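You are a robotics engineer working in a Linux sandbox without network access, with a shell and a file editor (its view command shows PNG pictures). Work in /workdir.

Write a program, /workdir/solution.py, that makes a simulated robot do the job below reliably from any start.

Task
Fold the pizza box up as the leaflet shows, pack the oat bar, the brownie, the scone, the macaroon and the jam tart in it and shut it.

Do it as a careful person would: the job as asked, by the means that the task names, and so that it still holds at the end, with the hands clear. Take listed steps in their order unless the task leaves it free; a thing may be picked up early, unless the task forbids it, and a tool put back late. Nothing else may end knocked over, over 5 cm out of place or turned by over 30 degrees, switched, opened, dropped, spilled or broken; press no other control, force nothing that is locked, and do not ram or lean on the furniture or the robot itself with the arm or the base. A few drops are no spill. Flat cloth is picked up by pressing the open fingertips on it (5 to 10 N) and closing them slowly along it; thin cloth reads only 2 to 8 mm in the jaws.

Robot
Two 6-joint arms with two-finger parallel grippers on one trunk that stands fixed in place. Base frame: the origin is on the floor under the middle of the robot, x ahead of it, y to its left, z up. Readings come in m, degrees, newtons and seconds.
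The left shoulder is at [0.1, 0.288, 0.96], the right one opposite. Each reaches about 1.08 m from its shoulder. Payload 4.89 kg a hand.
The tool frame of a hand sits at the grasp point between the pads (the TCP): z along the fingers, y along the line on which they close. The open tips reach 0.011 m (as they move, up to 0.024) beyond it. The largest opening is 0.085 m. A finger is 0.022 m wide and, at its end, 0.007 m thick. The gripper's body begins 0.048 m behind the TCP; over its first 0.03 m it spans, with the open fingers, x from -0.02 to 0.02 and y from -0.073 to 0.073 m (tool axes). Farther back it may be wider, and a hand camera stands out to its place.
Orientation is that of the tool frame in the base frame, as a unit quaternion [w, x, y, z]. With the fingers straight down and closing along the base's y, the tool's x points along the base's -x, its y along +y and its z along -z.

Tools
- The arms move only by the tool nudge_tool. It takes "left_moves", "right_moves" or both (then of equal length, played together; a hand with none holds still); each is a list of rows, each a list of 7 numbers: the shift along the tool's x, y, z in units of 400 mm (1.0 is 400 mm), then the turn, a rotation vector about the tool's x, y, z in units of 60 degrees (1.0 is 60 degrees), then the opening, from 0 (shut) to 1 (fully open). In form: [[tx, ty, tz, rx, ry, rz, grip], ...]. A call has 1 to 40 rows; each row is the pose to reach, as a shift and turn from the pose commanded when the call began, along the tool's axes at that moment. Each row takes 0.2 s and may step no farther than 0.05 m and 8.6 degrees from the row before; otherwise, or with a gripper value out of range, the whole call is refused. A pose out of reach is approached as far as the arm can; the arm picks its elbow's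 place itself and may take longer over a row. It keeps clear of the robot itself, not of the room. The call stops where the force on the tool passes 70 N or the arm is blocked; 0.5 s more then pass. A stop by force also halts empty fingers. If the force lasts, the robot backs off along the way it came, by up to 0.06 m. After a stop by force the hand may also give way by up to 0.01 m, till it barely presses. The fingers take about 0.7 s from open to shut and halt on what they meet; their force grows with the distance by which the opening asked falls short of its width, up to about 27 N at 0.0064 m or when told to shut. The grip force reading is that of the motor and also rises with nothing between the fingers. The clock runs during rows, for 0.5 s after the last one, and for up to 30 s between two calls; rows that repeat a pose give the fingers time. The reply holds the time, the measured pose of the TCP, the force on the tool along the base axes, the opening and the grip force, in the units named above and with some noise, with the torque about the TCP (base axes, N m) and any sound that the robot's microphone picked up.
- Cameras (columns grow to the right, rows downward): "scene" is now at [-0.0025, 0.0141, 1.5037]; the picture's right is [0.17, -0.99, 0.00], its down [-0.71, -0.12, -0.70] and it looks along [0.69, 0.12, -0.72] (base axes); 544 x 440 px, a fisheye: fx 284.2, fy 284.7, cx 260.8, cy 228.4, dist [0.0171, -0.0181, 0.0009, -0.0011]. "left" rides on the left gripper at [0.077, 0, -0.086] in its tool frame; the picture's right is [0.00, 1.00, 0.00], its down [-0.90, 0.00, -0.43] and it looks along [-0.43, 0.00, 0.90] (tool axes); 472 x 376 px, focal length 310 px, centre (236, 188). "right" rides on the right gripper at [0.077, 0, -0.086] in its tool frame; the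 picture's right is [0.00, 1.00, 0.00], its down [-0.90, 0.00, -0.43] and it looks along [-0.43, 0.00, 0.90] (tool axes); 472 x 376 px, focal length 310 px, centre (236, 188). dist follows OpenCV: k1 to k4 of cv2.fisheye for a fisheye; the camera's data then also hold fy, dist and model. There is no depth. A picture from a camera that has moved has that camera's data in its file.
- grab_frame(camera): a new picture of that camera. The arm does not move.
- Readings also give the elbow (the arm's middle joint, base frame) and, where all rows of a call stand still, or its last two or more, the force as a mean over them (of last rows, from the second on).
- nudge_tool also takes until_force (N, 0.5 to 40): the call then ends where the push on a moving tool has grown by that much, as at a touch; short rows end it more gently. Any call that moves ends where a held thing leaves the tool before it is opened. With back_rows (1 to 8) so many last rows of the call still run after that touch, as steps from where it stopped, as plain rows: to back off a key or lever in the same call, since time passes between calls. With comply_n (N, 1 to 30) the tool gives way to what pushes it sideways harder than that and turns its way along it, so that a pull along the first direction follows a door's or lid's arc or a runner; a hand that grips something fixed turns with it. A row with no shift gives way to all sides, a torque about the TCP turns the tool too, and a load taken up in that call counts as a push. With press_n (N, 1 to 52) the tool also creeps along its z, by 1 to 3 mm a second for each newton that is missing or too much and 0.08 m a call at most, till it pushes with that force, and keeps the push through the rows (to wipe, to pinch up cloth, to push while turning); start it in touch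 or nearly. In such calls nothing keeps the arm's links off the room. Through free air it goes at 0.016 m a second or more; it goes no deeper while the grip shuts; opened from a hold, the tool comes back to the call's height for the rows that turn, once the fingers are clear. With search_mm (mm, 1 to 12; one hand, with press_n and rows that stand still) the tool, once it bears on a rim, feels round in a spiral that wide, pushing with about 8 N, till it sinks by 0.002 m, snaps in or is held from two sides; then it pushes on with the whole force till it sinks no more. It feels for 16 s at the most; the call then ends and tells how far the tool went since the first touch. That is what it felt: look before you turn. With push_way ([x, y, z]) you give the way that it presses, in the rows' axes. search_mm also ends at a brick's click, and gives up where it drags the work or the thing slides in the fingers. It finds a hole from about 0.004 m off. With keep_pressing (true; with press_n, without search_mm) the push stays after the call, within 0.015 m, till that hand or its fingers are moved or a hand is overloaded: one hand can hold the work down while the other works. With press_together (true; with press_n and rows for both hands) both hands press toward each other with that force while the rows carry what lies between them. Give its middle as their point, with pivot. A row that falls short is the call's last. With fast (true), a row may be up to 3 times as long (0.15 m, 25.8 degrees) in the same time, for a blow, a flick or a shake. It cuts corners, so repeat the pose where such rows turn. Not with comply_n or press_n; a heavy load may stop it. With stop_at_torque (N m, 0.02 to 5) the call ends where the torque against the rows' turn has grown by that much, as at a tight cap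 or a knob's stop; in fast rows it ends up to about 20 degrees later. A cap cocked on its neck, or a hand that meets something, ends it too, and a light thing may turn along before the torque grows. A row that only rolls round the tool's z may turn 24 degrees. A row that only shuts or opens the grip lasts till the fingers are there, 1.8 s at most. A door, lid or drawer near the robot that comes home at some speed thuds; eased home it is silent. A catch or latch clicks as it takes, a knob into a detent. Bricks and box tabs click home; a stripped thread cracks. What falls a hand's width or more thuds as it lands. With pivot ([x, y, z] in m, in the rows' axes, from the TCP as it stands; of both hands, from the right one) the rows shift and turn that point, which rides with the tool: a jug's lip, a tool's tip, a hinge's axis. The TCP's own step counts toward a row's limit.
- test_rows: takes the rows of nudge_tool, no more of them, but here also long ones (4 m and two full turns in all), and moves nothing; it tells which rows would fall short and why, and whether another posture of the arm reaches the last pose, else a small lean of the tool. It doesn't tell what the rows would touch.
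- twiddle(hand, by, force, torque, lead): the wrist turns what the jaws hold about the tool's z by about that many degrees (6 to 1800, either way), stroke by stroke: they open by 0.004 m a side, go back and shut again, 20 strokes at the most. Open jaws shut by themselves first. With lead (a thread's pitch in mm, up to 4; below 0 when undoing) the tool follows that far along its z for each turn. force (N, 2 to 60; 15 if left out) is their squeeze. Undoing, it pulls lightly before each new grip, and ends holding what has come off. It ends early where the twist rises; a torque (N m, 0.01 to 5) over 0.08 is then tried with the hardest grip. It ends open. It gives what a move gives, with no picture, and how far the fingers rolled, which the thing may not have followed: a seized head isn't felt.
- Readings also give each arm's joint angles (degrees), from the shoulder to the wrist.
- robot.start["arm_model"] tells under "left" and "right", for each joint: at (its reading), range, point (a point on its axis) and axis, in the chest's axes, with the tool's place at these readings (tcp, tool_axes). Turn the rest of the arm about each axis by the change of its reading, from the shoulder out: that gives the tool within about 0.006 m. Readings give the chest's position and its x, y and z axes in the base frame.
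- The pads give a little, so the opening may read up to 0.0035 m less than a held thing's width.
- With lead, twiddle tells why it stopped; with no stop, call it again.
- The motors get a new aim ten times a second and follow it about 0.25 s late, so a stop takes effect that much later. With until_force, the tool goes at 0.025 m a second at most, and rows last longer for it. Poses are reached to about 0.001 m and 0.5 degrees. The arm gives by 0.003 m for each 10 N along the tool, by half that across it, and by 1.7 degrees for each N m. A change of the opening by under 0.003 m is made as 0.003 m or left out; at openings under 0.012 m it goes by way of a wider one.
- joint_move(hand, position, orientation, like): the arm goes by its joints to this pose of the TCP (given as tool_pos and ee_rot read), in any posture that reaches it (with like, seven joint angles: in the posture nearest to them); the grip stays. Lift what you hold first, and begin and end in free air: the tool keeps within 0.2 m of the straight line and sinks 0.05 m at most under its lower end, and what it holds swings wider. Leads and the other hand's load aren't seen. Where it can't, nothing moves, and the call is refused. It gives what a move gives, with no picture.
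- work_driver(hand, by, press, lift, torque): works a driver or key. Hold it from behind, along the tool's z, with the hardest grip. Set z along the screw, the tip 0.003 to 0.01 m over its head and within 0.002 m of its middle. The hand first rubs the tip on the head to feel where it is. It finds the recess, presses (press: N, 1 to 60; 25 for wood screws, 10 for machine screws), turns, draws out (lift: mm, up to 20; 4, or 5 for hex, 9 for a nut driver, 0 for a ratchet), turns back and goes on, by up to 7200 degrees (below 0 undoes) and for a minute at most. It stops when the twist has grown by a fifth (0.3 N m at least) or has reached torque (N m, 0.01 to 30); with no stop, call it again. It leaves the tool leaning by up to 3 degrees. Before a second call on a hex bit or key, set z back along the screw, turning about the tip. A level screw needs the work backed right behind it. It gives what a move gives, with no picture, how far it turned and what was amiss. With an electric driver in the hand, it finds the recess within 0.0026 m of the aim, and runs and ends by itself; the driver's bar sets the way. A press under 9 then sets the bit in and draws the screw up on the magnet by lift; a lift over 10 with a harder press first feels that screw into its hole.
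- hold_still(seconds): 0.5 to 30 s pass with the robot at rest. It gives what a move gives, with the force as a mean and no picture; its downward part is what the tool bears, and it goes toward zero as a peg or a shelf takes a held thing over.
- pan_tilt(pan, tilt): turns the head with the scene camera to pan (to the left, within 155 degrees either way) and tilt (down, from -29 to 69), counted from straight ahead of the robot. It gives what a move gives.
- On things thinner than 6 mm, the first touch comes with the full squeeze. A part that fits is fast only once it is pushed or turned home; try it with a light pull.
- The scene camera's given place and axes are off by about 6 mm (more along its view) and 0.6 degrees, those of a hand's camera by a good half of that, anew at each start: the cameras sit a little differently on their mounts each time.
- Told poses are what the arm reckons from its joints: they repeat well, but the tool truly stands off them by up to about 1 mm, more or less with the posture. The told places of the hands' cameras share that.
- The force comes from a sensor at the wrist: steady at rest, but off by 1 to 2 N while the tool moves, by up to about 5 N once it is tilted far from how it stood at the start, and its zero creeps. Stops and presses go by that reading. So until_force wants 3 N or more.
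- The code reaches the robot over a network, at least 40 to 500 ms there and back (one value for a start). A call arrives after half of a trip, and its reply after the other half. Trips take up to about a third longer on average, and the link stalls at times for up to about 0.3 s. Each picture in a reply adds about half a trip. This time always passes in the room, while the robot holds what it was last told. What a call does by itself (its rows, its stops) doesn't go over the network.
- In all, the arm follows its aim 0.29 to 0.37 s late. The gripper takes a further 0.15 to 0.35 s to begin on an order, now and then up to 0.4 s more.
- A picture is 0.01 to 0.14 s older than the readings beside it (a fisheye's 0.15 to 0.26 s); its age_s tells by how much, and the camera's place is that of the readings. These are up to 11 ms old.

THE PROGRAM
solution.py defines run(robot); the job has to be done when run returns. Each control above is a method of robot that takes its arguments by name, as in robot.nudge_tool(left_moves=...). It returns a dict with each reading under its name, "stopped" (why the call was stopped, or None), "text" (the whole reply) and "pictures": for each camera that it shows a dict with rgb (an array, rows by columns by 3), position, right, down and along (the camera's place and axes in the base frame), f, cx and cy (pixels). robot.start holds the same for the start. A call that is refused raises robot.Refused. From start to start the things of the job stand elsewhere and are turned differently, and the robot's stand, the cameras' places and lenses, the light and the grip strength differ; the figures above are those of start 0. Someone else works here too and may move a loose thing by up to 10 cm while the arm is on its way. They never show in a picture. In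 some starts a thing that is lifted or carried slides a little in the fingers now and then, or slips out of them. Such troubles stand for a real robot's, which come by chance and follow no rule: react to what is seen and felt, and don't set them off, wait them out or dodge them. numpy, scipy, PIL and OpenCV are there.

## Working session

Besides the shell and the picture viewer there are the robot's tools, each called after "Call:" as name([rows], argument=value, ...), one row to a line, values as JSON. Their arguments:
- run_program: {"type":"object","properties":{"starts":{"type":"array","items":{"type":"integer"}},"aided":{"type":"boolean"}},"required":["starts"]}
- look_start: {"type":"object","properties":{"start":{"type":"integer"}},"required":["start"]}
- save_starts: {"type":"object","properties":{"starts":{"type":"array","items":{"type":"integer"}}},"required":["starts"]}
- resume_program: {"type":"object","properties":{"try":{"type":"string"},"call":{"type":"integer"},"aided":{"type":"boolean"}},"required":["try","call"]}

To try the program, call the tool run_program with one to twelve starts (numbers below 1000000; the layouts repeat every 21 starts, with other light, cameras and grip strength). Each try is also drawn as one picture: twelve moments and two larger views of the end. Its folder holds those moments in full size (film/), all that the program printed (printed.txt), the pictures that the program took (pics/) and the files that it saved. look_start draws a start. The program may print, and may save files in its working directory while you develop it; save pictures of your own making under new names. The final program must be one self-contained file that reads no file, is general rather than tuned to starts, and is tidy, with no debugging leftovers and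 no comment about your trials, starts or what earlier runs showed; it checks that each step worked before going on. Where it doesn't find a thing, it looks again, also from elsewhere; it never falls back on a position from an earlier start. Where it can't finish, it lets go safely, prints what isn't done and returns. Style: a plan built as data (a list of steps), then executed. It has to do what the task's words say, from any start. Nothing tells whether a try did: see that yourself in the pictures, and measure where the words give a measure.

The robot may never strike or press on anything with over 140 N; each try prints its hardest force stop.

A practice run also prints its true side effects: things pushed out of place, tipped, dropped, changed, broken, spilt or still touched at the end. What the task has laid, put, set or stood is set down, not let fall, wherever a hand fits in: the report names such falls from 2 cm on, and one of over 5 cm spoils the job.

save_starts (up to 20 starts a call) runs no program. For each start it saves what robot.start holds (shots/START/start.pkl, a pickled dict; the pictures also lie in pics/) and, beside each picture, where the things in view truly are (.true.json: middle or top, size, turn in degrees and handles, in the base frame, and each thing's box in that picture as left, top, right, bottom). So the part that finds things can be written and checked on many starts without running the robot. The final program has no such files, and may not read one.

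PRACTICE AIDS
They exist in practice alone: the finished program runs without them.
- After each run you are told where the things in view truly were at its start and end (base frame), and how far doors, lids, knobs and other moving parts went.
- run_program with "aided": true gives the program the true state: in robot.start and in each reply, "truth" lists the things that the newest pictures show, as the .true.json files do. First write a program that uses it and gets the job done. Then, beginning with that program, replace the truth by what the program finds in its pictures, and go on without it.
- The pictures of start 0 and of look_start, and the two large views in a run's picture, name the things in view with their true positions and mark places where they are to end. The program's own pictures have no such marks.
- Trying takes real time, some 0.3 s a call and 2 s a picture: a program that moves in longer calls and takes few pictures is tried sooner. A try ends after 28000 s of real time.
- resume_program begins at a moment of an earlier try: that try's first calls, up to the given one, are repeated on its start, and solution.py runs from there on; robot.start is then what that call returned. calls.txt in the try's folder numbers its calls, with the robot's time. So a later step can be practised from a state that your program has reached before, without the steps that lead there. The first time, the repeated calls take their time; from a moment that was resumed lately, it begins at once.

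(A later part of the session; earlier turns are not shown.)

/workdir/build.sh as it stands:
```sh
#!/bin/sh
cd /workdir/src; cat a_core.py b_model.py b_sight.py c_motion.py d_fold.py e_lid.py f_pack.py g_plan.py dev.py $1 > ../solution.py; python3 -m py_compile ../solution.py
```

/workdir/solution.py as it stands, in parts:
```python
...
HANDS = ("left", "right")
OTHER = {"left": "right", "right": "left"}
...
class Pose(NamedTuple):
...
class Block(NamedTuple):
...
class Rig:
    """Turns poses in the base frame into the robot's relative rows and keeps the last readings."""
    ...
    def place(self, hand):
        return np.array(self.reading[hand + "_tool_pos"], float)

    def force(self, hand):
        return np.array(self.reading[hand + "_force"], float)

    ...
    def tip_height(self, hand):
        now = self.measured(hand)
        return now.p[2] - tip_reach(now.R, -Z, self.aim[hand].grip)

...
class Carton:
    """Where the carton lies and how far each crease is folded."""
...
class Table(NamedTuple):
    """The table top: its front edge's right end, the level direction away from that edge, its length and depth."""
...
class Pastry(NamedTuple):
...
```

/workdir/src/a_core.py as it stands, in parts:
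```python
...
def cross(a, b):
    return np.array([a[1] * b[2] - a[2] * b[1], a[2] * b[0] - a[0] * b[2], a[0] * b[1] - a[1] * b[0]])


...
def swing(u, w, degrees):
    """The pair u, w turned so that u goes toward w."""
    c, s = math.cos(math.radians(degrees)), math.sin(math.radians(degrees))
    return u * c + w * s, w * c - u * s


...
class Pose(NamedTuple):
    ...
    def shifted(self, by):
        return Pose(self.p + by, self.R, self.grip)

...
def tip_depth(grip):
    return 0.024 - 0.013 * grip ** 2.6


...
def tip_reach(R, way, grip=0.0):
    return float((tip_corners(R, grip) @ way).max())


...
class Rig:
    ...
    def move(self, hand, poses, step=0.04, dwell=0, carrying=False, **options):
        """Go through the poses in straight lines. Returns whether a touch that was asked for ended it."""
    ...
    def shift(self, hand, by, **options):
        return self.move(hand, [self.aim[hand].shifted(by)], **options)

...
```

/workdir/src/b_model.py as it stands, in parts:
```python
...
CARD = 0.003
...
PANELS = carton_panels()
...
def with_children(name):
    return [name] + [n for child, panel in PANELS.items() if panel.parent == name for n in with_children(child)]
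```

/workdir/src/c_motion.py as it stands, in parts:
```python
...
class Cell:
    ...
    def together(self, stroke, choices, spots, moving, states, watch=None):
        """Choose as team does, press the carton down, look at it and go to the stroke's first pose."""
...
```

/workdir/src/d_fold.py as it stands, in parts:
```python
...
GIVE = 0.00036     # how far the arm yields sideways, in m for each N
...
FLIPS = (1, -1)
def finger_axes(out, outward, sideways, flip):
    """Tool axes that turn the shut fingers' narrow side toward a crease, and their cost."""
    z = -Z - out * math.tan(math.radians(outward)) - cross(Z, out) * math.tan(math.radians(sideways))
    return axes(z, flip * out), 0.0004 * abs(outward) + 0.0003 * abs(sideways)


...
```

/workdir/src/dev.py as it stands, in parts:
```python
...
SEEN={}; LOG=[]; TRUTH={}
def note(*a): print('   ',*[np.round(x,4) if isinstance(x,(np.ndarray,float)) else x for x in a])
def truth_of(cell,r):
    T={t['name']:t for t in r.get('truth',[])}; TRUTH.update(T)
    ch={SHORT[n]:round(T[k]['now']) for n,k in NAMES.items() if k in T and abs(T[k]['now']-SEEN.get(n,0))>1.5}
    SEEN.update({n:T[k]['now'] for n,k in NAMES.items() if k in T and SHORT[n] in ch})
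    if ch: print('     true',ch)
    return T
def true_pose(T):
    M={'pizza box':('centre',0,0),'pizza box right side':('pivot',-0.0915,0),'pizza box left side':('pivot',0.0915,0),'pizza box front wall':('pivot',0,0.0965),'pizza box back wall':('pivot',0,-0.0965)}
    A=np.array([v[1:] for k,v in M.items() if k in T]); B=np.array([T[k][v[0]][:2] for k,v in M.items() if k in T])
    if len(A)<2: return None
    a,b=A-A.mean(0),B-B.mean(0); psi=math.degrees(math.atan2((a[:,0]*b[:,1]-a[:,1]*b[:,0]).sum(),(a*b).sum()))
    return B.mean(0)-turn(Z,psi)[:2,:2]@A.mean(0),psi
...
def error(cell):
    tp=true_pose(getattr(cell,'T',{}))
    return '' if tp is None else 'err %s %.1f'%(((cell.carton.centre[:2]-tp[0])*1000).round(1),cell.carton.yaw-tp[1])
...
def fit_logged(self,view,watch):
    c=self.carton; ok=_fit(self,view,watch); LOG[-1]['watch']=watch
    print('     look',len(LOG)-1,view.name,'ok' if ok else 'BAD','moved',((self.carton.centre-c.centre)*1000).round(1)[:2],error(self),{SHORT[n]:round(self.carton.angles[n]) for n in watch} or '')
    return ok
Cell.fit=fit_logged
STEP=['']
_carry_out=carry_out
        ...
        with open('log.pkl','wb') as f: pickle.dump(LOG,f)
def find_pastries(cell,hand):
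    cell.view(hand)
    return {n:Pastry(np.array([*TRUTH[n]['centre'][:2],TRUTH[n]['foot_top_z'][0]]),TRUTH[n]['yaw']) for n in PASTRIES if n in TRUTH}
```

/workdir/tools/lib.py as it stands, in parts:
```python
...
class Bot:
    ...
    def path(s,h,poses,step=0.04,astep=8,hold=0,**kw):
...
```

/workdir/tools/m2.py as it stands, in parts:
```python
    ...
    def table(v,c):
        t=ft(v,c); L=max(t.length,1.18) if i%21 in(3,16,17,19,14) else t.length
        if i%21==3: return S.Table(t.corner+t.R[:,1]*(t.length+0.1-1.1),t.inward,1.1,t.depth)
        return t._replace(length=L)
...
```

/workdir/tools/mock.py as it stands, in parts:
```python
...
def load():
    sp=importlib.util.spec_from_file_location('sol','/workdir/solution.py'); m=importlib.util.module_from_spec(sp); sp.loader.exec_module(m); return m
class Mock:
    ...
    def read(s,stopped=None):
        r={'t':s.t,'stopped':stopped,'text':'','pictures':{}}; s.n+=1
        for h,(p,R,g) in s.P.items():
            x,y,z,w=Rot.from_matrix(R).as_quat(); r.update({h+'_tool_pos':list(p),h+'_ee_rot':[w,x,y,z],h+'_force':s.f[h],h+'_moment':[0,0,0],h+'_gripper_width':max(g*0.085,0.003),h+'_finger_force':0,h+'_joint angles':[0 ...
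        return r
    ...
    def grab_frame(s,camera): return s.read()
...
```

```bash
cd /workdir; head -75 runs/034_start20/printed.txt | cut -c1-330
```

```text
T0 find the blank
     err [0.2 0.4] 0.5 top 0.7402 table [ 0.056 -0.763] 1.192 0.476 {'left': [-1.6, -2.0, 4.9, -0.0, -0.0, 0.2], 'right': [-0.8, -1.2, -2.4, 0.1, 0.2, -0.4], 'scene': [0.3, 2.5, 1.9, -0.2, 0.1, -0.2]}
T69 fold the near side up
     look 8 left ok moved [0.6 1.2] err [0.8 1.5] 0.8 
    lifted near side left 15.6 -0.3
fold the near side up: the near side did not come up with the finger
     look 10 right ok moved [ 0.1 -0.7] err [ 0.5 -0.3] 0.4 
     look 11 left ok moved [1.1 1.6] err [1.6 1.3] 0.4 
    lifted near side left 15.7 0.6
fold the near side up: the near side did not come up with the finger
     look 13 right ok moved [-0.3 -0.8] err [ 0.6 -0.4] 0.6 
     look 14 left ok moved [1.2 1.8] err [1.4 1.4] 0.7 
    lifted near side left 15.7 -0.1
fold the near side up: the near side did not come up with the finger
     true {'ns': 3}
     look 16 right ok moved [-0.9 -0.5] err [ 0.2 -0.6] 0.2 
     look 17 left ok moved [1.6 1.8] err [1.8 1.2] 0.5 
    lifted near side left 15.1 7.6
     true {'ns': 25}
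     look 18 left ok moved [ 1.4 -1.5] err [1.  1.5] 0.2 
    pushed near side left 6.5
     true {'ns': 81}
     look 19 left ok moved [ 0.8 -0.6] err [1.6 1.2] 0.5 {'ns': 77}
T329 draw the blank to the table's edge
     look 20 right ok moved [-2.4 -1.2] err [-0.  -0.3] 0.4 
     true {'ns': 77}
     look 22 right ok moved [1.6 0.5] err [ 0.5 -0.1] 0.2 
T372 fold the far side up
     look 23 right ok moved [-1.3  3. ] err [-0.2  0.4] 0.2 
    lifted far side right 15.2 -0.1
fold the far side up: the far side did not come up with the finger
     true {'fs': 2}
     look 25 left ok moved [1.3 0.9] err [2.2 0.7] 0.6 
     look 26 right ok moved [-1.9 -0.4] err [-0.3  0.5] 0.6 
    lifted far side right 16.5 8.0
     true {'fs': 25}
     look 27 right ok moved [ 0.1 -0.4] err [-0.6  0.8] 0.3 
    pushed far side right 7.4
     true {'fs': 82}
     look 28 right ok moved [ 0.6 -0.6] err [-0.3  0.2] 0.2 {'fs': 81}
T537 fold the far front ear in
     look 29 right ok moved [ 0.8 -1.1] err [ 0.7 -1. ] 0.5 
    ear far front ear right 0.0033 [-4.  -4.6  1.2]
T598 fold the near front ear in
     true {'ffe': 88}
     look 30 left ok moved [1.6 0.8] err [1.8 0.7] 0.4 
    ear near front ear left 0.003 [ 0.2 -2.7  2.5]
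T664 fold the near back ear in
     true {'ns': 81, 'nfe': 87}
     look 31 right ok moved [-0.8 -0.9] err [-0.  0.] 0.4 
    ear near back ear right 0.0033 [4.8 4.7 0.2]
T727 fold the far back ear in
     true {'nbe': 92}
     look 32 right ok moved [ 1.6 -1.8] err [ 0.8 -1.2] 0.6 
    ear far back ear right 0.003 [-5.2 -1.8 -1.1]
T765 stand the front wall up
     true {'fbe': 91}
     look 33 left ok moved [1.5 1. ] err [1.1 0.4] 0.2 
    lifted inner wall left 16.8 17.5
     look 34 left ok moved [ 0.6 -0.6] err [1.7 0.3] 0.4 
    front left 4.3
T872 roll the front wall over its ears and lock it
     true {'fw': 50, 'wt': 20}
     look 35 right ok moved [-1.4 -2.7] err [-0.7 -1.6] 0.6 
    rolled right 0.04 0.0092 [1.  1.8 3.1]
    top 0 30 0.0021 0.0092 0
    top 0 50 0.0016 0.0092 0
    top 0.125 52 -0.0013 0.0107 2
T962 bring the lid within reach of both hands
     true {'fw': 89, 'wt': 90, 'iw': 89, 'ns': 89, 'nfe': 90, 'fs': 89, 'ffe': 90}
     look 36 left ok moved [ 4.6 -0.6] err [2.8 0. ] 0.3 
     true {'wt': 88, 'iw': 91}
     look 38 left ok moved [0.4 1.3] err [1.5 0.5] 0.7 
T988 fold the back wall up
     look 39 right ok moved [-1.5 -0.7] err [-0.5  0.1] 0.4 
```

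```bash
cd /workdir; head -36 runs/034_start10/printed.txt | cut -c1-330; echo; grep -v "look\|true" runs/034_start0/printed.txt | head -60 | cut -c1-330
```

```text
T0 find the blank
     err [-0.6 -0.2] 0.2 top 0.7397 table [ 0.577 -0.541] 1.18 0.468 {'left': [-3.8, 4.4, 3.0, -0.0, -0.0, 0.2], 'right': [1.1, -1.0, 0.5, -0.2, -0.1, -0.1], 'scene': [4.0, 0.5, 4.7, 0.4, 0.2, -0.1]}
T65 fold the near side up
     look 8 left ok moved [-0.1 -0.1] err [-0.9 -0.2] 0.1 
    lifted near side left 15.2 13.9
     true {'ns': 22}
     look 9 left ok moved [ 2.7 -1. ] err [-0.2 -0.8] 0.3 
    pushed near side left 7.8
     true {'ns': 82}
     look 10 left ok moved [0.1 0.5] err [-1.  -0.3] 0.3 {'ns': 82}
T158 draw the blank to the table's edge
     look 11 left ok moved [ 0.  -0.3] err [-1.  -0.7] 0.2 
     look 13 left ok moved [-0.3  0.6] err [-0.8  0. ] 0.0 
T195 fold the far side up
     look 14 left ok moved [ 0.3 -3.3] err [-0.7 -3.3] 0.4 
    lifted far side left 15.7 8.2
     true {'fs': 24}
     look 15 left ok moved [-0.7 -0.3] err [-0.3 -4.1] 0.5 
    pushed far side left 8.1
     true {'fs': 82}
     look 16 left ok moved [1.6 0.2] err [ 0.4 -4. ] 0.3 {'fs': 84}
T278 fold the far front ear in
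    ear far front ear left 0.0032 [ 2.9 11.7 -1. ]
T308 fold the near front ear in
     true {'ffe': 88}
     look 17 left ok moved [1.3 0.3] err [ 0.5 -2. ] 0.4 
    ear near front ear left 0.0032 [ 0.  13.1 -0.9]
T347 fold the near back ear in
     true {'nfe': 88}
     look 18 right ok moved [0.9 2.1] err [0.2 0.4] 0.3 
    ear near back ear right 0.0032 [ 0.2  0.6 -1.1]
T403 fold the far back ear in
     true {'nbe': 91}
     look 19 right ok moved [ 0.5 -0.1] err [-0.1  0.4] 0.1 
    ear far back ear right 0.0027 [-0.3 -2.7  0.5]
T441 stand the front wall up

T0 find the blank
     err [-0.4 -0.3] 0.0 top 0.7399 table [ 0.628 -0.539] 1.18 0.47 {'left': [2.1, -2.0, -3.3, 0.2, 0.1, -0.0], 'right': [2.9, -2.0, 10.2, 0.2, 0.0, -0.1], 'scene': [1.8, 3.8, 0.3, -0.4, 0.2, 0.2]}
T68 fold the near side up
    lifted near side left 15.2 17.6
    pushed near side left 6.7
T165 draw the blank to the table's edge
T200 fold the far side up
    lifted far side left 15.4 10.3
    pushed far side left 8.2
T279 fold the far front ear in
    ear far front ear left 0.003 [ 3.6 -0.7 -2.4]
T305 fold the near front ear in
    ear near front ear left 0.003 [-1.8  8.4 -1.4]
T343 fold the near back ear in
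    ear near back ear right 0.003 [-0.9  5.7  0.6]
T401 fold the far back ear in
    ear far back ear right 0.003 [ -2.8 -10.1   2.8]
T434 stand the front wall up
    lifted inner wall left 18.3 17.6
    front left 4.3
T515 roll the front wall over its ears and lock it
    rolled left 0.04 0.0091 [1.4 2.1 5.1]
    top 0 30 0.0032 0.0091 0
    top 0 50 0.0027 0.0091 0
    top 0.125 52 -0.0005 0.0118 2
T575 bring the lid within reach of both hands
T600 fold the back wall up
    raised right [ -8.3  -2.9 -12.3]
T645 lay the lid on the table
    laid right [0.5 0.7 1.2]
T662 fold the near wing up
    lifted near wing right 14.6 0.4
fold the near wing up: the near wing did not come up with the finger
    lifted near wing right 14.9 -0.4
fold the near wing up: the near wing did not come up with the finger
    lifted near wing right 14.0 0.5
fold the near wing up: the near wing did not come up with the finger
    lifted near wing right 15.0 16.4
    pushed near wing right 5.8
T897 fold the far wing up
    lifted far wing right 15.9 9.2
    pushed far wing right 4.4
T949 fold the flap up
    lifted flap right 16.5 15.6
    pushed flap right 3.3
T1016 raise the lid
    raised right [-2.5 -0.9 -1.4]
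T1064 push the box fully onto the table
T1092 pack the oat bar
    pack oat bar left (180, 12, -1, 0, 0)
    squeeze 0.038 0.038 0.0
    squeeze 0.037 0.0372 0.0
    squeeze 0.036 0.0365 0.0
    squeeze 0.035 0.0357 1.2
    squeeze 0.034 0.0353 2.5
    carried 0.0353 3.5
    touched [0.0003 0.0001 0.0033]
T1140 pack the brownie
pack the brownie: the left hand was stopped: stopped in row 5 (left hand): the arm was blocked (forearm on something outside); the commanded pose is now the measured one
pack the brownie: the left hand was stopped: stopped in row 11 (left hand): the arm was blocked (forearm on something outside); the commanded pose is now the measured one
```

```bash
cd /workdir; ls runs/034_start20 runs/034_start20/film; sed -n 1,75p runs/034_start20/calls.txt | cut -c1-260
```

```text
runs/034_start20:
calls.txt
film
film.png
log.pkl
pics
printed.txt
solution.py

runs/034_start20/film:
00_0s.png
01_51s.png
02_88s.png
03_137s.png
04_217s.png
05_303s.png
06_467s.png
07_628s.png
08_780s.png
09_967s.png
10_1105s.png
11_1219s.png
1 1.8 s nudge_tool
2 4.0 s nudge_tool
3 5.7 s pan_tilt
4 7.1 s hold_still
5 7.5 s grab_frame
6 9.4 s pan_tilt
7 10.9 s hold_still
8 11.3 s grab_frame
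9 14.7 s nudge_tool
10 15.1 s grab_frame
11 20.0 s nudge_tool
12 20.3 s grab_frame
13 28.7 s nudge_tool
14 29.0 s grab_frame
15 34.3 s nudge_tool
16 38.5 s nudge_tool
17 38.8 s grab_frame
18 46.0 s nudge_tool
19 46.4 s grab_frame
20 50.9 s nudge_tool
21 51.3 s grab_frame
22 56.6 s nudge_tool
23 61.9 s nudge_tool
24 63.7 s nudge_tool
25 67.5 s nudge_tool
26 69.1 s nudge_tool
27 74.1 s nudge_tool
28 78.5 s nudge_tool
29 82.3 s nudge_tool
30 87.3 s nudge_tool
31 87.7 s grab_frame
32 90.5 s nudge_tool
33 92.2 s nudge_tool
34 94.6 s nudge_tool
35 96.0 s nudge_tool
36 99.5 s nudge_tool
37 101.5 s nudge_tool
38 103.0 s nudge_tool
39 107.8 s nudge_tool
40 109.2 s nudge_tool
41 110.6 s nudge_tool
42 112.1 s nudge_tool
43 113.6 s nudge_tool
44 115.0 s nudge_tool
45 120.4 s nudge_tool
46 125.0 s nudge_tool
47 126.4 s pan_tilt
48 127.8 s hold_still
49 128.2 s grab_frame
50 132.8 s nudge_tool
51 133.1 s grab_frame
52 137.2 s nudge_tool
53 141.6 s nudge_tool
54 144.8 s nudge_tool
55 150.1 s nudge_tool
56 150.5 s grab_frame
57 152.6 s nudge_tool
58 154.5 s nudge_tool
59 156.9 s nudge_tool
60 158.2 s nudge_tool
61 161.5 s nudge_tool
62 163.6 s nudge_tool
63 165.1 s nudge_tool
64 169.9 s nudge_tool
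65 171.4 s nudge_tool
66 173.6 s nudge_tool
67 175.1 s nudge_tool
68 176.6 s nudge_tool
69 178.0 s nudge_tool
70 183.4 s nudge_tool
71 188.0 s nudge_tool
72 189.3 s pan_tilt
73 190.8 s hold_still
74 191.2 s grab_frame
75 195.8 s nudge_tool
```

```bash
cd /workdir; cat > tools/lg.py <<'E'
import sys,pickle,numpy as np
sys.path.insert(0,'/workdir/tools')
from mock import load
S=load()
def log(run): return pickle.load(open(f'/workdir/runs/{run}/log.pkl','rb'))
E
python3 - <<'E'
import sys; sys.path.insert(0,'tools')
from lg import *
L=log('034_start20')
for i in list(range(7,30)):
    e=L[i]; tp=S.true_pose(e['truth'])
    print(i,e['camera'],e['step'][:20],tp and (tp[0].round(4),round(tp[1],2)), e['truth'].get('pizza box right side',{}).get('now'))
print(L[8]['truth']['pizza box right side'])
E
```

```text
7 left find the blank (array([ 0.631 , -0.3798]), -38.21) 0.0
8 left fold the near side u (array([ 0.631 , -0.3798]), -38.21) 0.0
9 scene fold the near side u None None
10 right fold the near side u (array([ 0.633 , -0.3814]), -38.31) 0.7
11 left fold the near side u (array([ 0.633 , -0.3814]), -38.31) 0.8
12 scene fold the near side u None None
13 right fold the near side u (array([ 0.6342, -0.3828]), -38.52) 1.0
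14 left fold the near side u (array([ 0.6346, -0.3828]), -38.64) 1.1
15 scene fold the near side u None None
16 right fold the near side u (array([ 0.6362, -0.3842]), -38.52) 2.9
17 left fold the near side u (array([ 0.6362, -0.3842]), -38.52) 2.9
18 left fold the near side u (array([ 0.6384, -0.386 ]), -38.74) 25.4
19 left fold the near side u (array([ 0.6386, -0.3862]), -38.64) 81.0
20 right draw the blank to th (array([ 0.6378, -0.386 ]), -38.61) 81.0
21 left draw the blank to th (array([ 0.6378, -0.386 ]), -38.61) 81.0
22 right draw the blank to th (array([ 0.553, -0.343]), -44.57) 77.1
23 right fold the far side up (array([ 0.5524, -0.3404]), -44.57) 77.1
24 scene fold the far side up None None
25 left fold the far side up (array([ 0.5494, -0.34  ]), -44.35) 77.1
26 right fold the far side up (array([ 0.55  , -0.3402]), -44.67) 77.1
27 right fold the far side up (array([ 0.5504, -0.341 ]), -44.35) 77.1
28 right fold the far side up (array([ 0.5506, -0.341 ]), -44.35) 77.1
29 right fold the far front e (array([ 0.5504, -0.341 ]), -44.35) 77.1
{'name': 'pizza box right side', 'centre': [0.539, -0.308, 0.741], 'moves': 'turns', 'axis': [0.62, 0.79, 0.0], 'pivot': [0.559, -0.323, 0.741], 'now': 0.0, 'shut_open': [90.0, 0.0]}
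```

View /workdir/runs/034_start20/film.png

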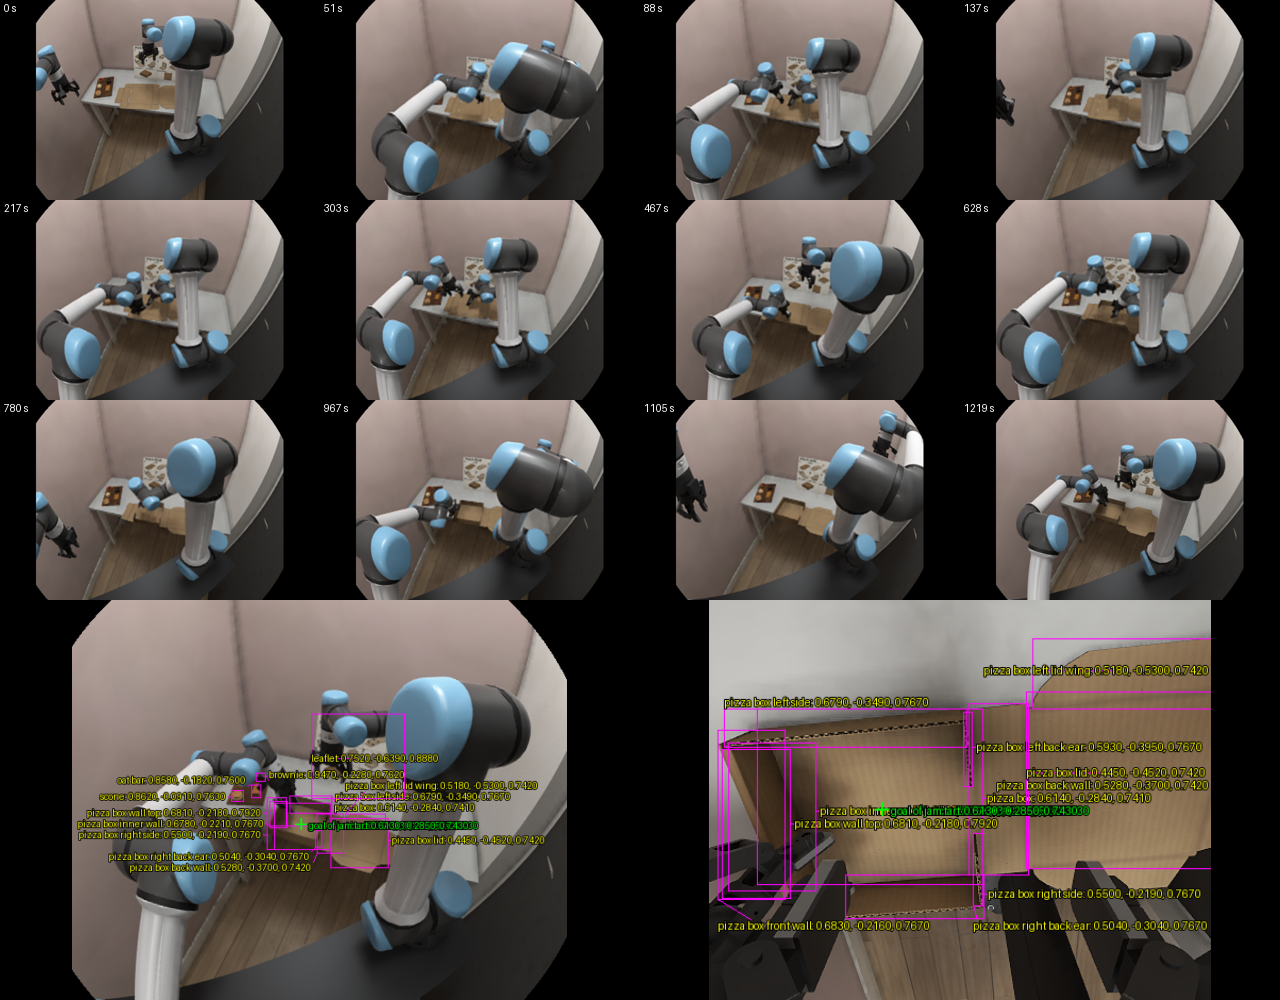

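```bash
cd /workdir; python3 - <<'E'
s=open('src/dev.py').read()
a=s.index("STEP=['']"); b=s.index("def find_pastries")
s=s[:a]+'''STEP=['']; SNAPS={}; TRACE=[]; COUNT=[0]; RESUME=None; ONLY=None
class Proxy:
    def __init__(s,robot): s._r=robot; s.start=dict(robot.start); s.Refused=robot.Refused
    def __getattr__(s,name):
        def call(**k):
            import inspect
            r=getattr(s._r,name)(**k); COUNT[0]+=1
            h=[h for h in HANDS if h+'_moves' in k]; f=lambda v,n=4:np.round(np.array(v,float),n).tolist()
            who='<'.join(x.function for x in inspect.stack(0)[1:6] if x.function not in('move','shift','carry_out','run'))
            line=f"{COUNT[0]} {r.get('t','')} {name if not h else h[0]} {who}"
            if h:
                h=h[0]; o={a:b for a,b in k.items() if 'moves' not in a and a!='push_way'}
                line+=f" n{len(k[h+'_moves'])} {o or ''} p{f(r[h+'_tool_pos'])} F{f(r[h+'_force'],1)} w{r[h+'_gripper_width']} g{r[h+'_finger_force']} oF{f(r[OTHER[h]+'_force'],0)} {r['stopped'] or ''} {[l for l in r['text'].splitlines() if l.startswith('heard') or 'short' in l or 'reach' in l] or ''}"
            TRACE.append(line); return r
        return call
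def snapshot(cell):
    d={k:v for k,v in cell.__dict__.items() if k not in('rig','T','carton','table','fixtures','pastries')}
    d.update(carton=cell.carton and (cell.carton.centre,cell.carton.yaw,dict(cell.carton.angles)),table=cell.table and tuple(cell.table),fixtures={k:tuple(b) for k,b in cell.fixtures.items()},pastries={k:tuple(b) for k,b in cell.pastries.items()},aim={h:tuple(p) for h,p in cell.rig.aim.items()},call=COUNT[0])
    import copy; return copy.deepcopy(d)
def restore(cell,d):
    d=dict(d); COUNT[0]=d.pop('call'); aim=d.pop('aim',None); d.pop('step',None)
    if aim: cell.rig.aim={h:Pose(*p) for h,p in aim.items()}
    d.update(carton=Carton(*d['carton']),table=Table(*d['table']),fixtures={k:Block(*b) for k,b in d['fixtures'].items()},pastries={k:Pastry(*b) for k,b in d['pastries'].items()})
    cell.__dict__.update(d)
_carry_out=carry_out
def carry_out(cell,step):
    global RESUME
    if RESUME:
        if step.says!=RESUME['step']: return True
        restore(cell,RESUME); RESUME=None
    if STEP[0] and STEP[0]==ONLY: SNAPS[step.says]=snapshot(cell); raise SystemExit
    SNAPS[step.says]=snapshot(cell); TRACE.append('== '+step.says)
    STEP[0]=step.says; print('T%.0f'%cell.rig.reading.get('t',0),'c%d'%COUNT[0],step.says); ok=_carry_out(cell,step)
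    if step.action is survey and ok:
        print('    ',error(cell),'top %.4f'%cell.top,'table',cell.table.corner[:2].round(3),round(cell.table.length,3),round(cell.table.depth,3))
    return ok
_run=run
def run(robot):
    import pickle
    robot=Proxy(robot)
    if RESUME: robot.start['pictures']={h:dict(rgb=np.zeros((376,472,3),np.uint8),**RESUME['lens'][h]) for h in HANDS}
    lens={h:{k:v for k,v in robot.start['pictures'][h].items() if k!='rgb'} for h in HANDS}
    try: _run(robot)
    except SystemExit: pass
    finally:
        with open('log.pkl','wb') as f: pickle.dump(LOG,f)
        with open('snaps.pkl','wb') as f: pickle.dump({k:{**v,'lens':lens} for k,v in SNAPS.items()},f)
        with open('trace.txt','w') as f: f.write('\\n'.join(TRACE)+'\\n')
'''+s[b:]
s=s.replace("def note(*a): print('   ',*[np.round(x,4) if isinstance(x,(np.ndarray,float)) else x for x in a])","def note(*a): print('   ',*[np.round(x,4) if isinstance(x,(np.ndarray,float)) else x for x in a])\ndef say(*a): TRACE.append(' '.join(map(str,a)))")
s=s.replace("if ch: print('     true',ch)","if ch: say('     true',ch)")
s=s.replace("    print('     look',","    (say if ok else print)('     look',")
open('src/dev.py','w').write(s)
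E
cat > tools/resume.py <<'E'
"""resume.py RUN 'step prefix' ['last step prefix'] [extra.py]: builds solution.py that goes on from that step."""
import sys,os,pickle,base64,subprocess
sys.path.insert(0,'/workdir/tools'); os.chdir('/workdir'); subprocess.run('./build.sh')
from lg import *
run,pre=sys.argv[1:3]; last=sys.argv[3] if len(sys.argv)>3 else ''
name=lambda p:[s.says for s in S.PLAN if s.says.startswith(p)][0]
f=f'runs/{run}/snaps.pkl'
if os.path.exists(f):
    d=[v for k,v in pickle.load(open(f,'rb')).items() if k.startswith(pre)][0]
else:
    L=log(run); k=[i for i,e in enumerate(L) if e['step'].startswith(pre)][0]; e=L[k]
    calls=[l.split() for l in open(f'runs/{run}/calls.txt')]; grabs=[int(c[0]) for c in calls if c[-1]=='grab_frame']
    d=dict(carton=e['carton'],table=e['table'],fixtures=e['fixtures'],pastries=e['pastries'],mounts={x['camera']:x['mount'] for x in L},call=grabs[k-1]-1 if k>8 else 26,
           lens={x['camera']:{a:b for a,b in x['picture'].items() if a!='rgb'} for x in L})
d['step']=name(os.environ.get('AS',pre))
open('src/res.py','w').write(f"import pickle,base64\nRESUME=pickle.loads(base64.b64decode({base64.b64encode(pickle.dumps(d))!r}))\nONLY={last and name(last)!r}\n"+(open(sys.argv[4]).read() if len(sys.argv)>4 else ''))
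subprocess.run(['./build.sh','res.py']); print('try',run,'call',d['call'])
E
cat > src/exp.py <<'E'
_move=Rig.move
def traced(self,hand,poses,**k):
    import inspect
    if inspect.stack(0)[1].function=='lift_edge' and len(poses)>10:
        for i in range(0,len(poses),2):
            _move(self,hand,poses[i:i+2],**k); r=self.robot.grab_frame(camera=hand); T={t['name']:t for t in r['truth']}
            note('arc',i,(self.place(hand)-self.aim[hand].p)*1000,round((self.tip_height(hand)-0.74)*1000,1),self.force(hand),T.get('pizza box right side',{}).get('now'),self.force(OTHER[hand]))
        raise SystemExit
    return _move(self,hand,poses,**k)
Rig.move=traced
E
python3 tools/resume.py 034_start20 'fold the near side' 'fold the near side' src/exp.py
```

```text
try 034_start20 call 26
```

Call:
resume_program(try="034_start20", call=26, aided=true)

```text
start 20: the program ran to its end; ended at 121 s after 29 calls; force stops 0; side effects: bake box is still touched; picture: runs/035_start20/film.png
truly, at the start (base frame, m): pizza box middle [0.631, -0.38, 0.741], turned 142.0 degrees; oat bar middle [0.858, -0.182, 0.76], turned 149.0 degrees; pizza box inside top [0.63, -0.381, 0.743], turned 142.0 degrees; brownie middle [0.947, -0.228, 0.762], turned 69.0 degrees; scone middle [0.862, -0.091, 0.763], turned 83.0 degrees; macaroon middle [0.942, -0.128, 0.763], turned -27.0 degrees; jam tart middle [1.019, -0.17, 0.76], turned -27.0 degrees; leaflet middle [0.752, -0.639, 0.888], turned -135.0 degrees; pizza box left back ear middle [0.648, -0.547, 0.741], turned to 0.0 degrees (shut 90.0, open 0.0); pizza box left side middle [0.723, -0.452, 0.741], turned to 0.0 degrees (shut 90.0, open 0.0); pizza box back wall middle [0.556, -0.475, 0.741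], turned to -0.0 degrees (shut 90.0, open 0.0); pizza box left lid wing middle [0.565, -0.636, 0.741], turned to 0.0 degrees (shut 90.0, open 0.0); pizza box lid middle [0.484, -0.567, 0.741], turned to 0.0 degrees (shut 90.0, open 0.0); pizza box left front ear middle [0.798, -0.355, 0.741], turned to -0.0 degrees (shut 90.0, open 0.0); pizza box right back ear middle [0.464, -0.403, 0.741], turned to 0.0 degrees (shut 90.0, open 0.0); pizza box right side middle [0.539, -0.308, 0.741], turned to 0.0 degrees (shut 90.0, open 0.0)
truly, at the end (base frame, m): pizza box middle [0.632, -0.381, 0.741], turned 142.0 degrees; oat bar middle [0.858, -0.182, 0.76], turned 149.0 degrees; pizza box inside top [0.631, -0.382, 0.743], turned 142.0 degrees; brownie middle [0.947, -0.228, 0.762], turned 69.0 degrees; scone middle [0.862, -0.091, 0.763], turned 83.0 degrees; pizza box right side middle [0.54, -0.308, 0.742], turned to 0.1 degrees (shut 90.0, open 0.0); pizza box right front ear middle [0.616, -0.212, 0.742], turned to 0.0 degrees (shut 90.0, open 0.0); pizza box left side middle [0.724, -0.453, 0.741], turned to 0.1 degrees (shut 90.0, open 0.0); pizza box front wall middle [0.708, -0.285, 0.741], turned to 0.0 degrees (shut 90.0, open 0.0); pizza box back wall middle [0.557, -0.476, 0.741], turned to 0.1 degrees (shut 90.0, open 0.0); pizza box wall top middle [0.725, -0.263, 0.742], turned to -0.0 degrees (shut 90.0, open 0.0); pizza box left front ear middle [0.799, -0.357, 0.742], turned to 0.0 degrees (shut 90.0, open 0.0); pizza box inner wall middle [0.742, -0.241, 0.742], turned to -0.0 degrees (shut 90.0, open 0.0); pizza box right back ear middle [0.465, -0.404, 0.742], turned to 0.1 degrees (shut 90.0, open 0.0); pizza box lid middle [0.484, -0.568,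 0.742], turned to -0.1 degrees (shut 90.0, open 0.0); leaflet middle [0.752, -0.639, 0.888], turned -135.0 degrees
truly, parts that move: pizza box left back ear turns from 90 (shut) to 0 (open) degrees: 0 at the start, 0 to 0.1 on the way, 0.1 at the end; pizza box left side turns from 90 (shut) to 0 (open) degrees: 0 at the start, 0 to 0.1 on the way, 0.1 at the end; pizza box back wall turns from 90 (shut) to 0 (open) degrees: -0 at the start, -0 to 0.1 on the way, 0.1 at the end; pizza box left lid wing turns from 90 (shut) to 0 (open) degrees: 0 at the start, 0 to 0 on the way, 0 at the end; pizza box lid turns from 90 (shut) to 0 (open) degrees: 0 at the start, -0.1 to 0 on the way, -0.1 at the end; pizza box left front ear turns from 90 (shut) to 0 (open) degrees: -0 at the start, -0 to -0 on the way, 0 at the end; pizza box right back ear turns from 90 (shut) to 0 (open) degrees: 0 at the start, 0 to 0.1 on the way, 0.1 at the end; pizza box right side turns from 90 (shut) to 0 (open) degrees: 0 at the start, 0 to 8.5 on the way, 0.1 at the end
T69 c26 fold the near side up
    arc 0 [-3.4987  2.7229 -2.5514] 3.5 [-8.3  9.3 -0.8] 3.1 [-3.5  1.1 38.4]
    arc 2 [-3.3896  2.6756 -2.0508] 8.7 [-8.   8.5 -0.8] 8.5 [-3.1  1.1 38.2]
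    arc 4 [ 0.2329  0.4244 -0.3467] 15.2 [0.7 0.2 0.3] 0.1 [-3.7  1.5 38.7]
    arc 6 [-0.2207 -0.0386 -0.3886] 19.6 [ 0.7  0.3 -0.4] 0.1 [-3.5  1.6 38.8]
    arc 8 [-0.6354  0.475  -0.928 ] 23.3 [ 0.8 -1.  -0.2] 0.1 [-3.6  1.4 38.7]
    arc 10 [-0.3926  0.6509 -1.4183] 26.8 [0.8 0.2 0.1] 0.1 [-3.5  1.6 38.7]
    arc 12 [-0.2695  0.2718 -1.416 ] 30.5 [0.6 0.3 0.1] 0.1 [-3.4  1.2 38.6]
    arc 14 [-0.7403  0.8178 -0.8804] 34.4 [0.8 0.4 0.2] 0.1 [-3.6  1.4 38.6]
    arc 16 [-1.0756  0.2665 -0.8746] 37.4 [ 0.5 -0.1 -0.1] 0.1 [-3.5  1.3 38.5]
```

```bash
cd /workdir; cat > src/exp.py <<'E'
def lift_edge(cell, name, alongs, spots, to=55):
    rig, length = cell.rig, PANELS[name].length
    def stroke(carton, along, *lean):
        crease, out, _ = carton.crease(name, along)
        R, cost = finger_axes(out, *lean)
        sideways = cross(Z, out)
        edge = crease + out * length - Z * CARD / 2 - sideways * (R[:, 2] @ sideways) * tip_depth(0)
        pose = Pose(edge + out * tip_reach(R, -out) + Z * tip_reach(R, -Z), R)
        return 2 * cost + 0.001 * alongs.index(along), [
            pose.shifted(0.01 * out + 0.08 * Z), pose.shifted(0.01 * out), pose.shifted(length * (swing(out, Z, to)[0] - out))]
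    hand, choice, poses = cell.together(stroke, [alongs, (0, -8, 5), (0, -12, 12, -24, 24, -34, 34), FLIPS], spots, with_children(name), [{name: to}])
    note(hand,choice)
    out = cell.carton.crease(name)[1]
    def ang():
        r=rig.robot.grab_frame(camera=hand); T={t['name']:t for t in r['truth']}; return T.get('pizza box right side',{}).get('now')
    for N,dz,deg,lean in VARIANTS:
        P=stroke(cell.carton,choice[0],lean,choice[2],choice[3])[1]
        rig.move(hand, [P[1].shifted(0.02*Z),P[1].shifted(0.004 * Z-0.003*out)], step=0.025)
        rig.shift(hand, -0.007 * Z, step=0.001, until_force=4); z0=rig.tip_height(hand); f0=rig.force(hand)
        rig.shift(hand, 0.0004 * Z, dwell=1)
        idle = rig.force(hand)
        rig.shift(hand, -0.018 * out, step=0.001, until_force=4); e0=rig.place(hand); f1=rig.force(hand)-idle
        rig.shift(hand, -out * (N-2) * GIVE + dz*Z, step=0.002, dwell=2)
        f2=rig.force(hand)-idle; z2=rig.tip_height(hand)-z0
        start = rig.aim[hand]
        radius = length - (rig.place(hand) - start.p) @ out
        arc=[start.shifted(radius * (swing(out, Z, a)[0] - out)) for a in np.arange(deg, 25+deg/2, deg)]
        rig.move(hand, arc, dwell=1)
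        f3=rig.force(hand)-idle; z3=rig.tip_height(hand)-z0; a=ang()
        note((N,dz,deg,lean),'z0',round((z0-0.74)*1000,1),'touchF',(f0-idle)[2].round(1),'edgeF',(f1@out).round(1),'push',(f2@out).round(1),f2[2].round(1),'z',round(z2*1000,1),'| end',(f3@out).round(1),f3[2].round(1),'ang',a,'h',round((z3-0.05*math.sin(math.radians(a))-0.0015*(1-math.cos(math.radians(a))))*1000,1))
        rig.move(hand,[rig.aim[hand].shifted(0.02*out),rig.aim[hand].shifted(0.02*out+0.02*Z)],step=0.02)
        if ang()>0.3:
            top=P[1].shifted(-0.03*out)
            rig.move(hand,[top.shifted(0.035*Z),top.shifted(0.002*Z)],step=0.01,dwell=10); rig.move(hand,[top.shifted(0.03*Z)]); note('   rest',ang())
    raise SystemExit
VARIANTS=[(15,0,3,0),(15,0,8,0),(24,0,3,0),(24,0,8,0),(15,-0.003,3,0),(24,-0.003,8,0),(20,0,3,-8),(20,0,3,3),(10,0,8,0)]
E
python3 tools/resume.py 034_start20 'fold the near side' 'fold the near side' src/exp.py
```

```text
try 034_start20 call 26
```

Call:
resume_program(try="034_start20", call=26, aided=true)

```text
start 20: the program ran to its end; ended at 413 s after 163 calls; force stops 1, the hardest at 70 N; side effects: bake box is still touched; picture: runs/036_start20/film.png
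truly, at the start (base frame, m): pizza box middle [0.631, -0.38, 0.741], turned 142.0 degrees; oat bar middle [0.858, -0.182, 0.76], turned 149.0 degrees; pizza box inside top [0.63, -0.381, 0.743], turned 142.0 degrees; brownie middle [0.947, -0.228, 0.762], turned 69.0 degrees; scone middle [0.862, -0.091, 0.763], turned 83.0 degrees; macaroon middle [0.942, -0.128, 0.763], turned -27.0 degrees; jam tart middle [1.019, -0.17, 0.76], turned -27.0 degrees; leaflet middle [0.752, -0.639, 0.888], turned -135.0 degrees; pizza box left back ear middle [0.648, -0.547, 0.741], turned to 0.0 degrees (shut 90.0, open 0.0); pizza box left side middle [0.723, -0.452, 0.741], turned to 0.0 degrees (shut 90.0, open 0.0); pizza box back wall middle [0.556, -0.475, 0.741], turned to -0.0 degrees (shut 90.0, open 0.0); pizza box left lid wing middle [0.565, -0.636, 0.741], turned to 0.0 degrees (shut 90.0, open 0.0); pizza box lid middle [0.484, -0.567, 0.741], turned to 0.0 degrees (shut 90.0, open 0.0); pizza box left front ear middle [0.798, -0.355, 0.741], turned to -0.0 degrees (shut 90.0, open 0.0); pizza box right back ear middle [0.464, -0.403, 0.741], turned to 0.0 degrees (shut 90.0, open 0.0); pizza box right side middle [0.539, -0.308, 0.741], turned to 0.0 degrees (shut 90.0, open 0.0)
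truly, at the end (base frame, m): pizza box middle [0.641, -0.388, 0.741], turned 141.0 degrees; oat bar middle [0.858, -0.182, 0.76], turned 149.0 degrees; pizza box inside top [0.64, -0.389, 0.743], turned 141.0 degrees; brownie middle [0.947, -0.228, 0.762], turned 69.0 degrees; pizza box right side middle [0.551, -0.314, 0.744], turned to 6.1 degrees (shut 90.0, open 0.0); pizza box right front ear middle [0.629, -0.219, 0.744], turned to -0.0 degrees (shut 90.0, open 0.0); pizza box left side middle [0.732, -0.461, 0.742], turned to 0.2 degrees (shut 90.0, open 0.0); pizza box front wall middle [0.718, -0.293, 0.742], turned to 0.5 degrees (shut 90.0, open 0.0); pizza box back wall middle [0.564, -0.482, 0.741], turned to 0.1 degrees (shut 90.0, open 0.0); pizza box wall top middle [0.736, -0.271, 0.742], turned to -0.0 degrees (shut 90.0, open 0.0); pizza box left front ear middle [0.809, -0.366, 0.742], turned to 0.3 degrees (shut 90.0, open 0.0); pizza box inner wall middle [0.754, -0.25, 0.742], turned to -0.0 degrees (shut 90.0, open 0.0); pizza box right back ear middle [0.475, -0.408, 0.744], turned to 0.0 degrees (shut 90.0, open 0.0); pizza box lid middle [0.491, -0.572, 0.742], turned to -0.1 degrees (shut 90.0, open 0.0); leaflet middle [0.752, -0.639, 0.888], turned -135.0 degrees; pizza box right lid wing middle [0.406, -0.507, 0.742], turned to -0.0 degrees (shut 90.0, open 0.0)
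truly, parts that move: pizza box left back ear turns from 90 (shut) to 0 (open) degrees: 0 at the start, 0 to 0.3 on the way, 0.3 at the end; pizza box left side turns from 90 (shut) to 0 (open) degrees: 0 at the start, 0 to 0.2 on the way, 0.2 at the end; pizza box back wall turns from 90 (shut) to 0 (open) degrees: -0 at the start, -0 to 0.1 on the way, 0.1 at the end; pizza box left lid wing turns from 90 (shut) to 0 (open) degrees: 0 at the start, 0 to 0 on the way, 0 at the end; pizza box lid turns from 90 (shut) to 0 (open) degrees: 0 at the start, -0.1 to 0 on the way, -0.1 at the end; pizza box left front ear turns from 90 (shut) to 0 (open) degrees: -0 at the start, -0 to 0.3 on the way, 0.3 at the end; pizza box right back ear turns from 90 (shut) to 0 (open) degrees: 0 at the start, 0 to 0 on the way, 0 at the end; pizza box right side turns from 90 (shut) to 0 (open) degrees: 0 at the start, 0 to 28.9 on the way, 6.1 at the end
T69 c26 fold the near side up
    left (-0.05, 0, 0, 1)
    (15, 0, 3, 0) z0 -2.5 touchF -0.1 edgeF 2.8 push 14.0 2.3 z 0.2 | end 13.9 -1.8 ang 18.9 h 0.2
       rest 3.5
    (15, 0, 8, 0) z0 -2.8 touchF 0.3 edgeF 1.5 push 12.3 1.6 z -0.7 | end 11.6 -1.4 ang 22.7 h -2.5
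       rest 5.4
fold the near side up: the left hand was stopped: stopped in row 5 (right hand): the force on the tool passed its limit at 70 N (the readings are from after the stop); the commanded pose is now the measured one
    left (-0.05, 0, 0, 1)
    (15, 0, 3, 0) z0 -3.0 touchF -0.2 edgeF 1.8 push 12.7 1.2 z -0.6 | end 11.3 -1.4 ang 24.4 h -4.7
       rest 6.2
    (15, 0, 8, 0) z0 -2.1 touchF -0.1 edgeF 2.2 push 14.2 1.6 z -0.7 | end 11.5 -1.4 ang 25.8 h -5.6
       rest 6.7
    (24, 0, 3, 0) z0 -2.4 touchF 0.0 edgeF 1.7 push 18.0 2.0 z 0.0 | end 14.1 1.1 ang 28.9 h -6.6
       rest 7.6
    (24, 0, 8, 0) z0 -2.5 touchF 0.1 edgeF 2.6 push 23.9 4.5 z -0.2 | end 15.9 2.8 ang 27.5 h -6.1
       rest 7.0
    (15, -0.003, 3, 0) z0 -2.6 touchF 0.1 edgeF 2.6 push 16.1 10.5 z 0.2 | end 13.0 0.6 ang 20.3 h -3.4
       rest 6.4
    (24, -0.003, 8, 0) z0 -2.9 touchF -0.4 edgeF 2.9 push 26.9 12.6 z 0.8 | end 21.9 2.8 ang 19.4 h -3.2
       rest 6.1
    (20, 0, 3, -8) z0 -2.9 touchF -0.1 edgeF 2.1 push 21.1 6.6 z 0.5 | end 14.0 1.0 ang 20.3 h -1.6
       rest 6.1
    (20, 0, 3, 3) z0 -3.0 touchF -0.2 edgeF 1.8 push 11.2 5.8 z 2.0 | end 9.1 -1.7 ang 24.7 h -3.8
       rest 6.1
    (10, 0, 8, 0) z0 -3.4 touchF 0.0 edgeF 1.5 push 7.0 -0.4 z 0.1 | end 5.9 -1.0 ang 19.1 h 1.4
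       rest 6.1
```

```bash
cd /workdir; python3 - <<'E'
s=open('src/exp.py').read()
s=s.replace("pizza box right side","pizza box left side")
s=s.replace("top=P[1].shifted(-0.03*out)","top=P[1].shifted(-0.024*out)")
s=s.replace("rig.move(hand,[top.shifted(0.035*Z),top.shifted(0.002*Z)],step=0.01,dwell=10); rig.move(hand,[top.shifted(0.03*Z)])","rig.move(hand,[top.shifted(0.035*Z),top.shifted(-0.001*Z)],step=0.01,dwell=25); rig.move(hand,[top.shifted(0.03*Z)])")
s=s[:s.index('VARIANTS=[(')]+"VARIANTS=[(15,0,3,0),(15,0,8,0),(22,0,8,0),(15,-0.002,3,0),(15,-0.002,8,0),(22,-0.002,8,0),(22,-0.002,3,0),(20,-0.001,8,-8),(10,-0.001,8,0)]\n"
open('src/exp.py','w').write(s)
E
python3 tools/resume.py 034_start20 'fold the far side' 'fold the far side' src/exp.py
```

```text
try 034_start20 call 141
```

Call:
resume_program(try="034_start20", call=141, aided=true)

```text
start 20: the program ran to its end; ended at 611 s after 115 calls; force stops 0; side effects: bake box is still touched; picture: runs/037_start20/film.png
truly, at the start (base frame, m): pizza box middle [0.631, -0.38, 0.741], turned 142.0 degrees; oat bar middle [0.858, -0.182, 0.76], turned 149.0 degrees; pizza box inside top [0.63, -0.381, 0.743], turned 142.0 degrees; brownie middle [0.947, -0.228, 0.762], turned 69.0 degrees; scone middle [0.862, -0.091, 0.763], turned 83.0 degrees; macaroon middle [0.942, -0.128, 0.763], turned -27.0 degrees; jam tart middle [1.019, -0.17, 0.76], turned -27.0 degrees; leaflet middle [0.752, -0.639, 0.888], turned -135.0 degrees; pizza box left back ear middle [0.648, -0.547, 0.741], turned to 0.0 degrees (shut 90.0, open 0.0); pizza box left side middle [0.723, -0.452, 0.741], turned to 0.0 degrees (shut 90.0, open 0.0); pizza box back wall middle [0.556, -0.475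, 0.741], turned to -0.0 degrees (shut 90.0, open 0.0); pizza box left lid wing middle [0.565, -0.636, 0.741], turned to 0.0 degrees (shut 90.0, open 0.0); pizza box lid middle [0.484, -0.567, 0.741], turned to 0.0 degrees (shut 90.0, open 0.0); pizza box left front ear middle [0.798, -0.355, 0.741], turned to -0.0 degrees (shut 90.0, open 0.0); pizza box right back ear middle [0.464, -0.403, 0.741], turned to 0.0 degrees (shut 90.0, open 0.0); pizza box right side middle [0.539, -0.308, 0.741], turned to 0.0 degrees (shut 90.0, open 0.0)
truly, at the end (base frame, m): pizza box middle [0.555, -0.345, 0.741], turned 135.0 degrees; oat bar middle [0.858, -0.182, 0.76], turned 149.0 degrees; brownie middle [0.947, -0.228, 0.762], turned 69.0 degrees; macaroon middle [0.942, -0.128, 0.763], turned -27.0 degrees; jam tart middle [1.019, -0.17, 0.76], turned -27.0 degrees; pizza box left side middle [0.638, -0.427, 0.744], turned to 6.0 degrees (shut 90.0, open 0.0); pizza box right side middle [0.486, -0.276, 0.766], turned to 77.0 degrees (shut 90.0, open 0.0); pizza box left front ear middle [0.724, -0.34, 0.744], turned to 0.2 degrees (shut 90.0, open 0.0); pizza box front wall middle [0.641, -0.258, 0.742], turned to 0.1 degrees (shut 90.0, open 0.0); pizza box right front ear middle [0.572, -0.189, 0.766], turned to -0.8 degrees (shut 90.0, open 0.0); pizza box wall top middle [0.661, -0.238, 0.742], turned to -0.0 degrees (shut 90.0, open 0.0); pizza box back wall middle [0.47, -0.431, 0.741], turned to 0.1 degrees (shut 90.0, open 0.0); pizza box inner wall middle [0.681, -0.218, 0.742], turned to -0.0 degrees (shut 90.0, open 0.0); pizza box right back ear middle [0.401, -0.362, 0.766], turned to -0.8 degrees (shut 90.0, open 0.0); pizza box left back ear middle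 [0.553, -0.513, 0.744], turned to 0.4 degrees (shut 90.0, open 0.0); leaflet middle [0.752, -0.639, 0.888], turned -135.0 degrees
truly, parts that move: pizza box left back ear turns from 90 (shut) to 0 (open) degrees: 0 at the start, 0 to 0.4 on the way, 0.4 at the end; pizza box left side turns from 90 (shut) to 0 (open) degrees: 0 at the start, -0.1 to 30.6 on the way, 6 at the end; pizza box back wall turns from 90 (shut) to 0 (open) degrees: -0 at the start, -0.2 to 0.1 on the way, 0.1 at the end; pizza box left lid wing turns from 90 (shut) to 0 (open) degrees: 0 at the start, 0 to 0 on the way, 0 at the end; pizza box lid turns from 90 (shut) to 0 (open) degrees: 0 at the start, 0 to 0.1 on the way, 0.1 at the end; pizza box left front ear turns from 90 (shut) to 0 (open) degrees: -0 at the start, -0 to 0.2 on the way, 0.2 at the end; pizza box right back ear turns from 90 (shut) to 0 (open) degrees: 0 at the start, -4.5 to 0.1 on the way, -0.8 at the end; pizza box right side turns from 90 (shut) to 0 (open) degrees: 0 at the start, 0 to 136.7 on the way, 77 at the end
T372 c141 fold the far side up
    right (0.05, 0, 0, -1)
    (15, 0, 3, 0) z0 0.3 touchF 0.2 edgeF 0.3 push 12.9 -0.7 z 1.1 | end 12.5 -1.9 ang 23.3 h -0.3
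       rest 5.0
    (15, 0, 8, 0) z0 0.4 touchF 0.0 edgeF 0.1 push 11.9 -1.1 z 1.6 | end 9.0 -2.5 ang 28.3 h -4.7
       rest 5.8
    (22, 0, 8, 0) z0 0.4 touchF 0.3 edgeF -0.3 push 16.5 0.7 z 2.7 | end 12.3 0.0 ang 30.6 h -5.7
       rest 6.1
    (15, -0.002, 3, 0) z0 0.2 touchF -0.2 edgeF 0.0 push 11.8 1.7 z 0.2 | end 9.1 -1.7 ang 27.7 h -5.7
       rest 6.0
    (15, -0.002, 8, 0) z0 0.4 touchF 0.1 edgeF 0.4 push 12.8 1.2 z -0.0 | end 11.1 -1.3 ang 27.3 h -5.8
       rest 6.0
    (22, -0.002, 8, 0) z0 0.3 touchF 0.3 edgeF 0.6 push 17.3 1.0 z 0.3 | end 13.7 0.8 ang 28.1 h -5.4
       rest 6.0
    (22, -0.002, 3, 0) z0 0.4 touchF 0.1 edgeF -0.4 push 16.4 1.1 z 0.4 | end 13.6 0.1 ang 28.3 h -6.0
       rest 6.1
    (20, -0.001, 8, -8) z0 0.2 touchF -0.1 edgeF 0.5 push 15.4 1.0 z 1.3 | end 13.3 -0.1 ang 29.0 h -5.8
       rest 6.1
    (10, -0.001, 8, 0) z0 0.4 touchF 0.6 edgeF -0.1 push 6.2 0.5 z 0.3 | end 5.5 -3.2 ang 27.7 h -5.5
       rest 6.0
```

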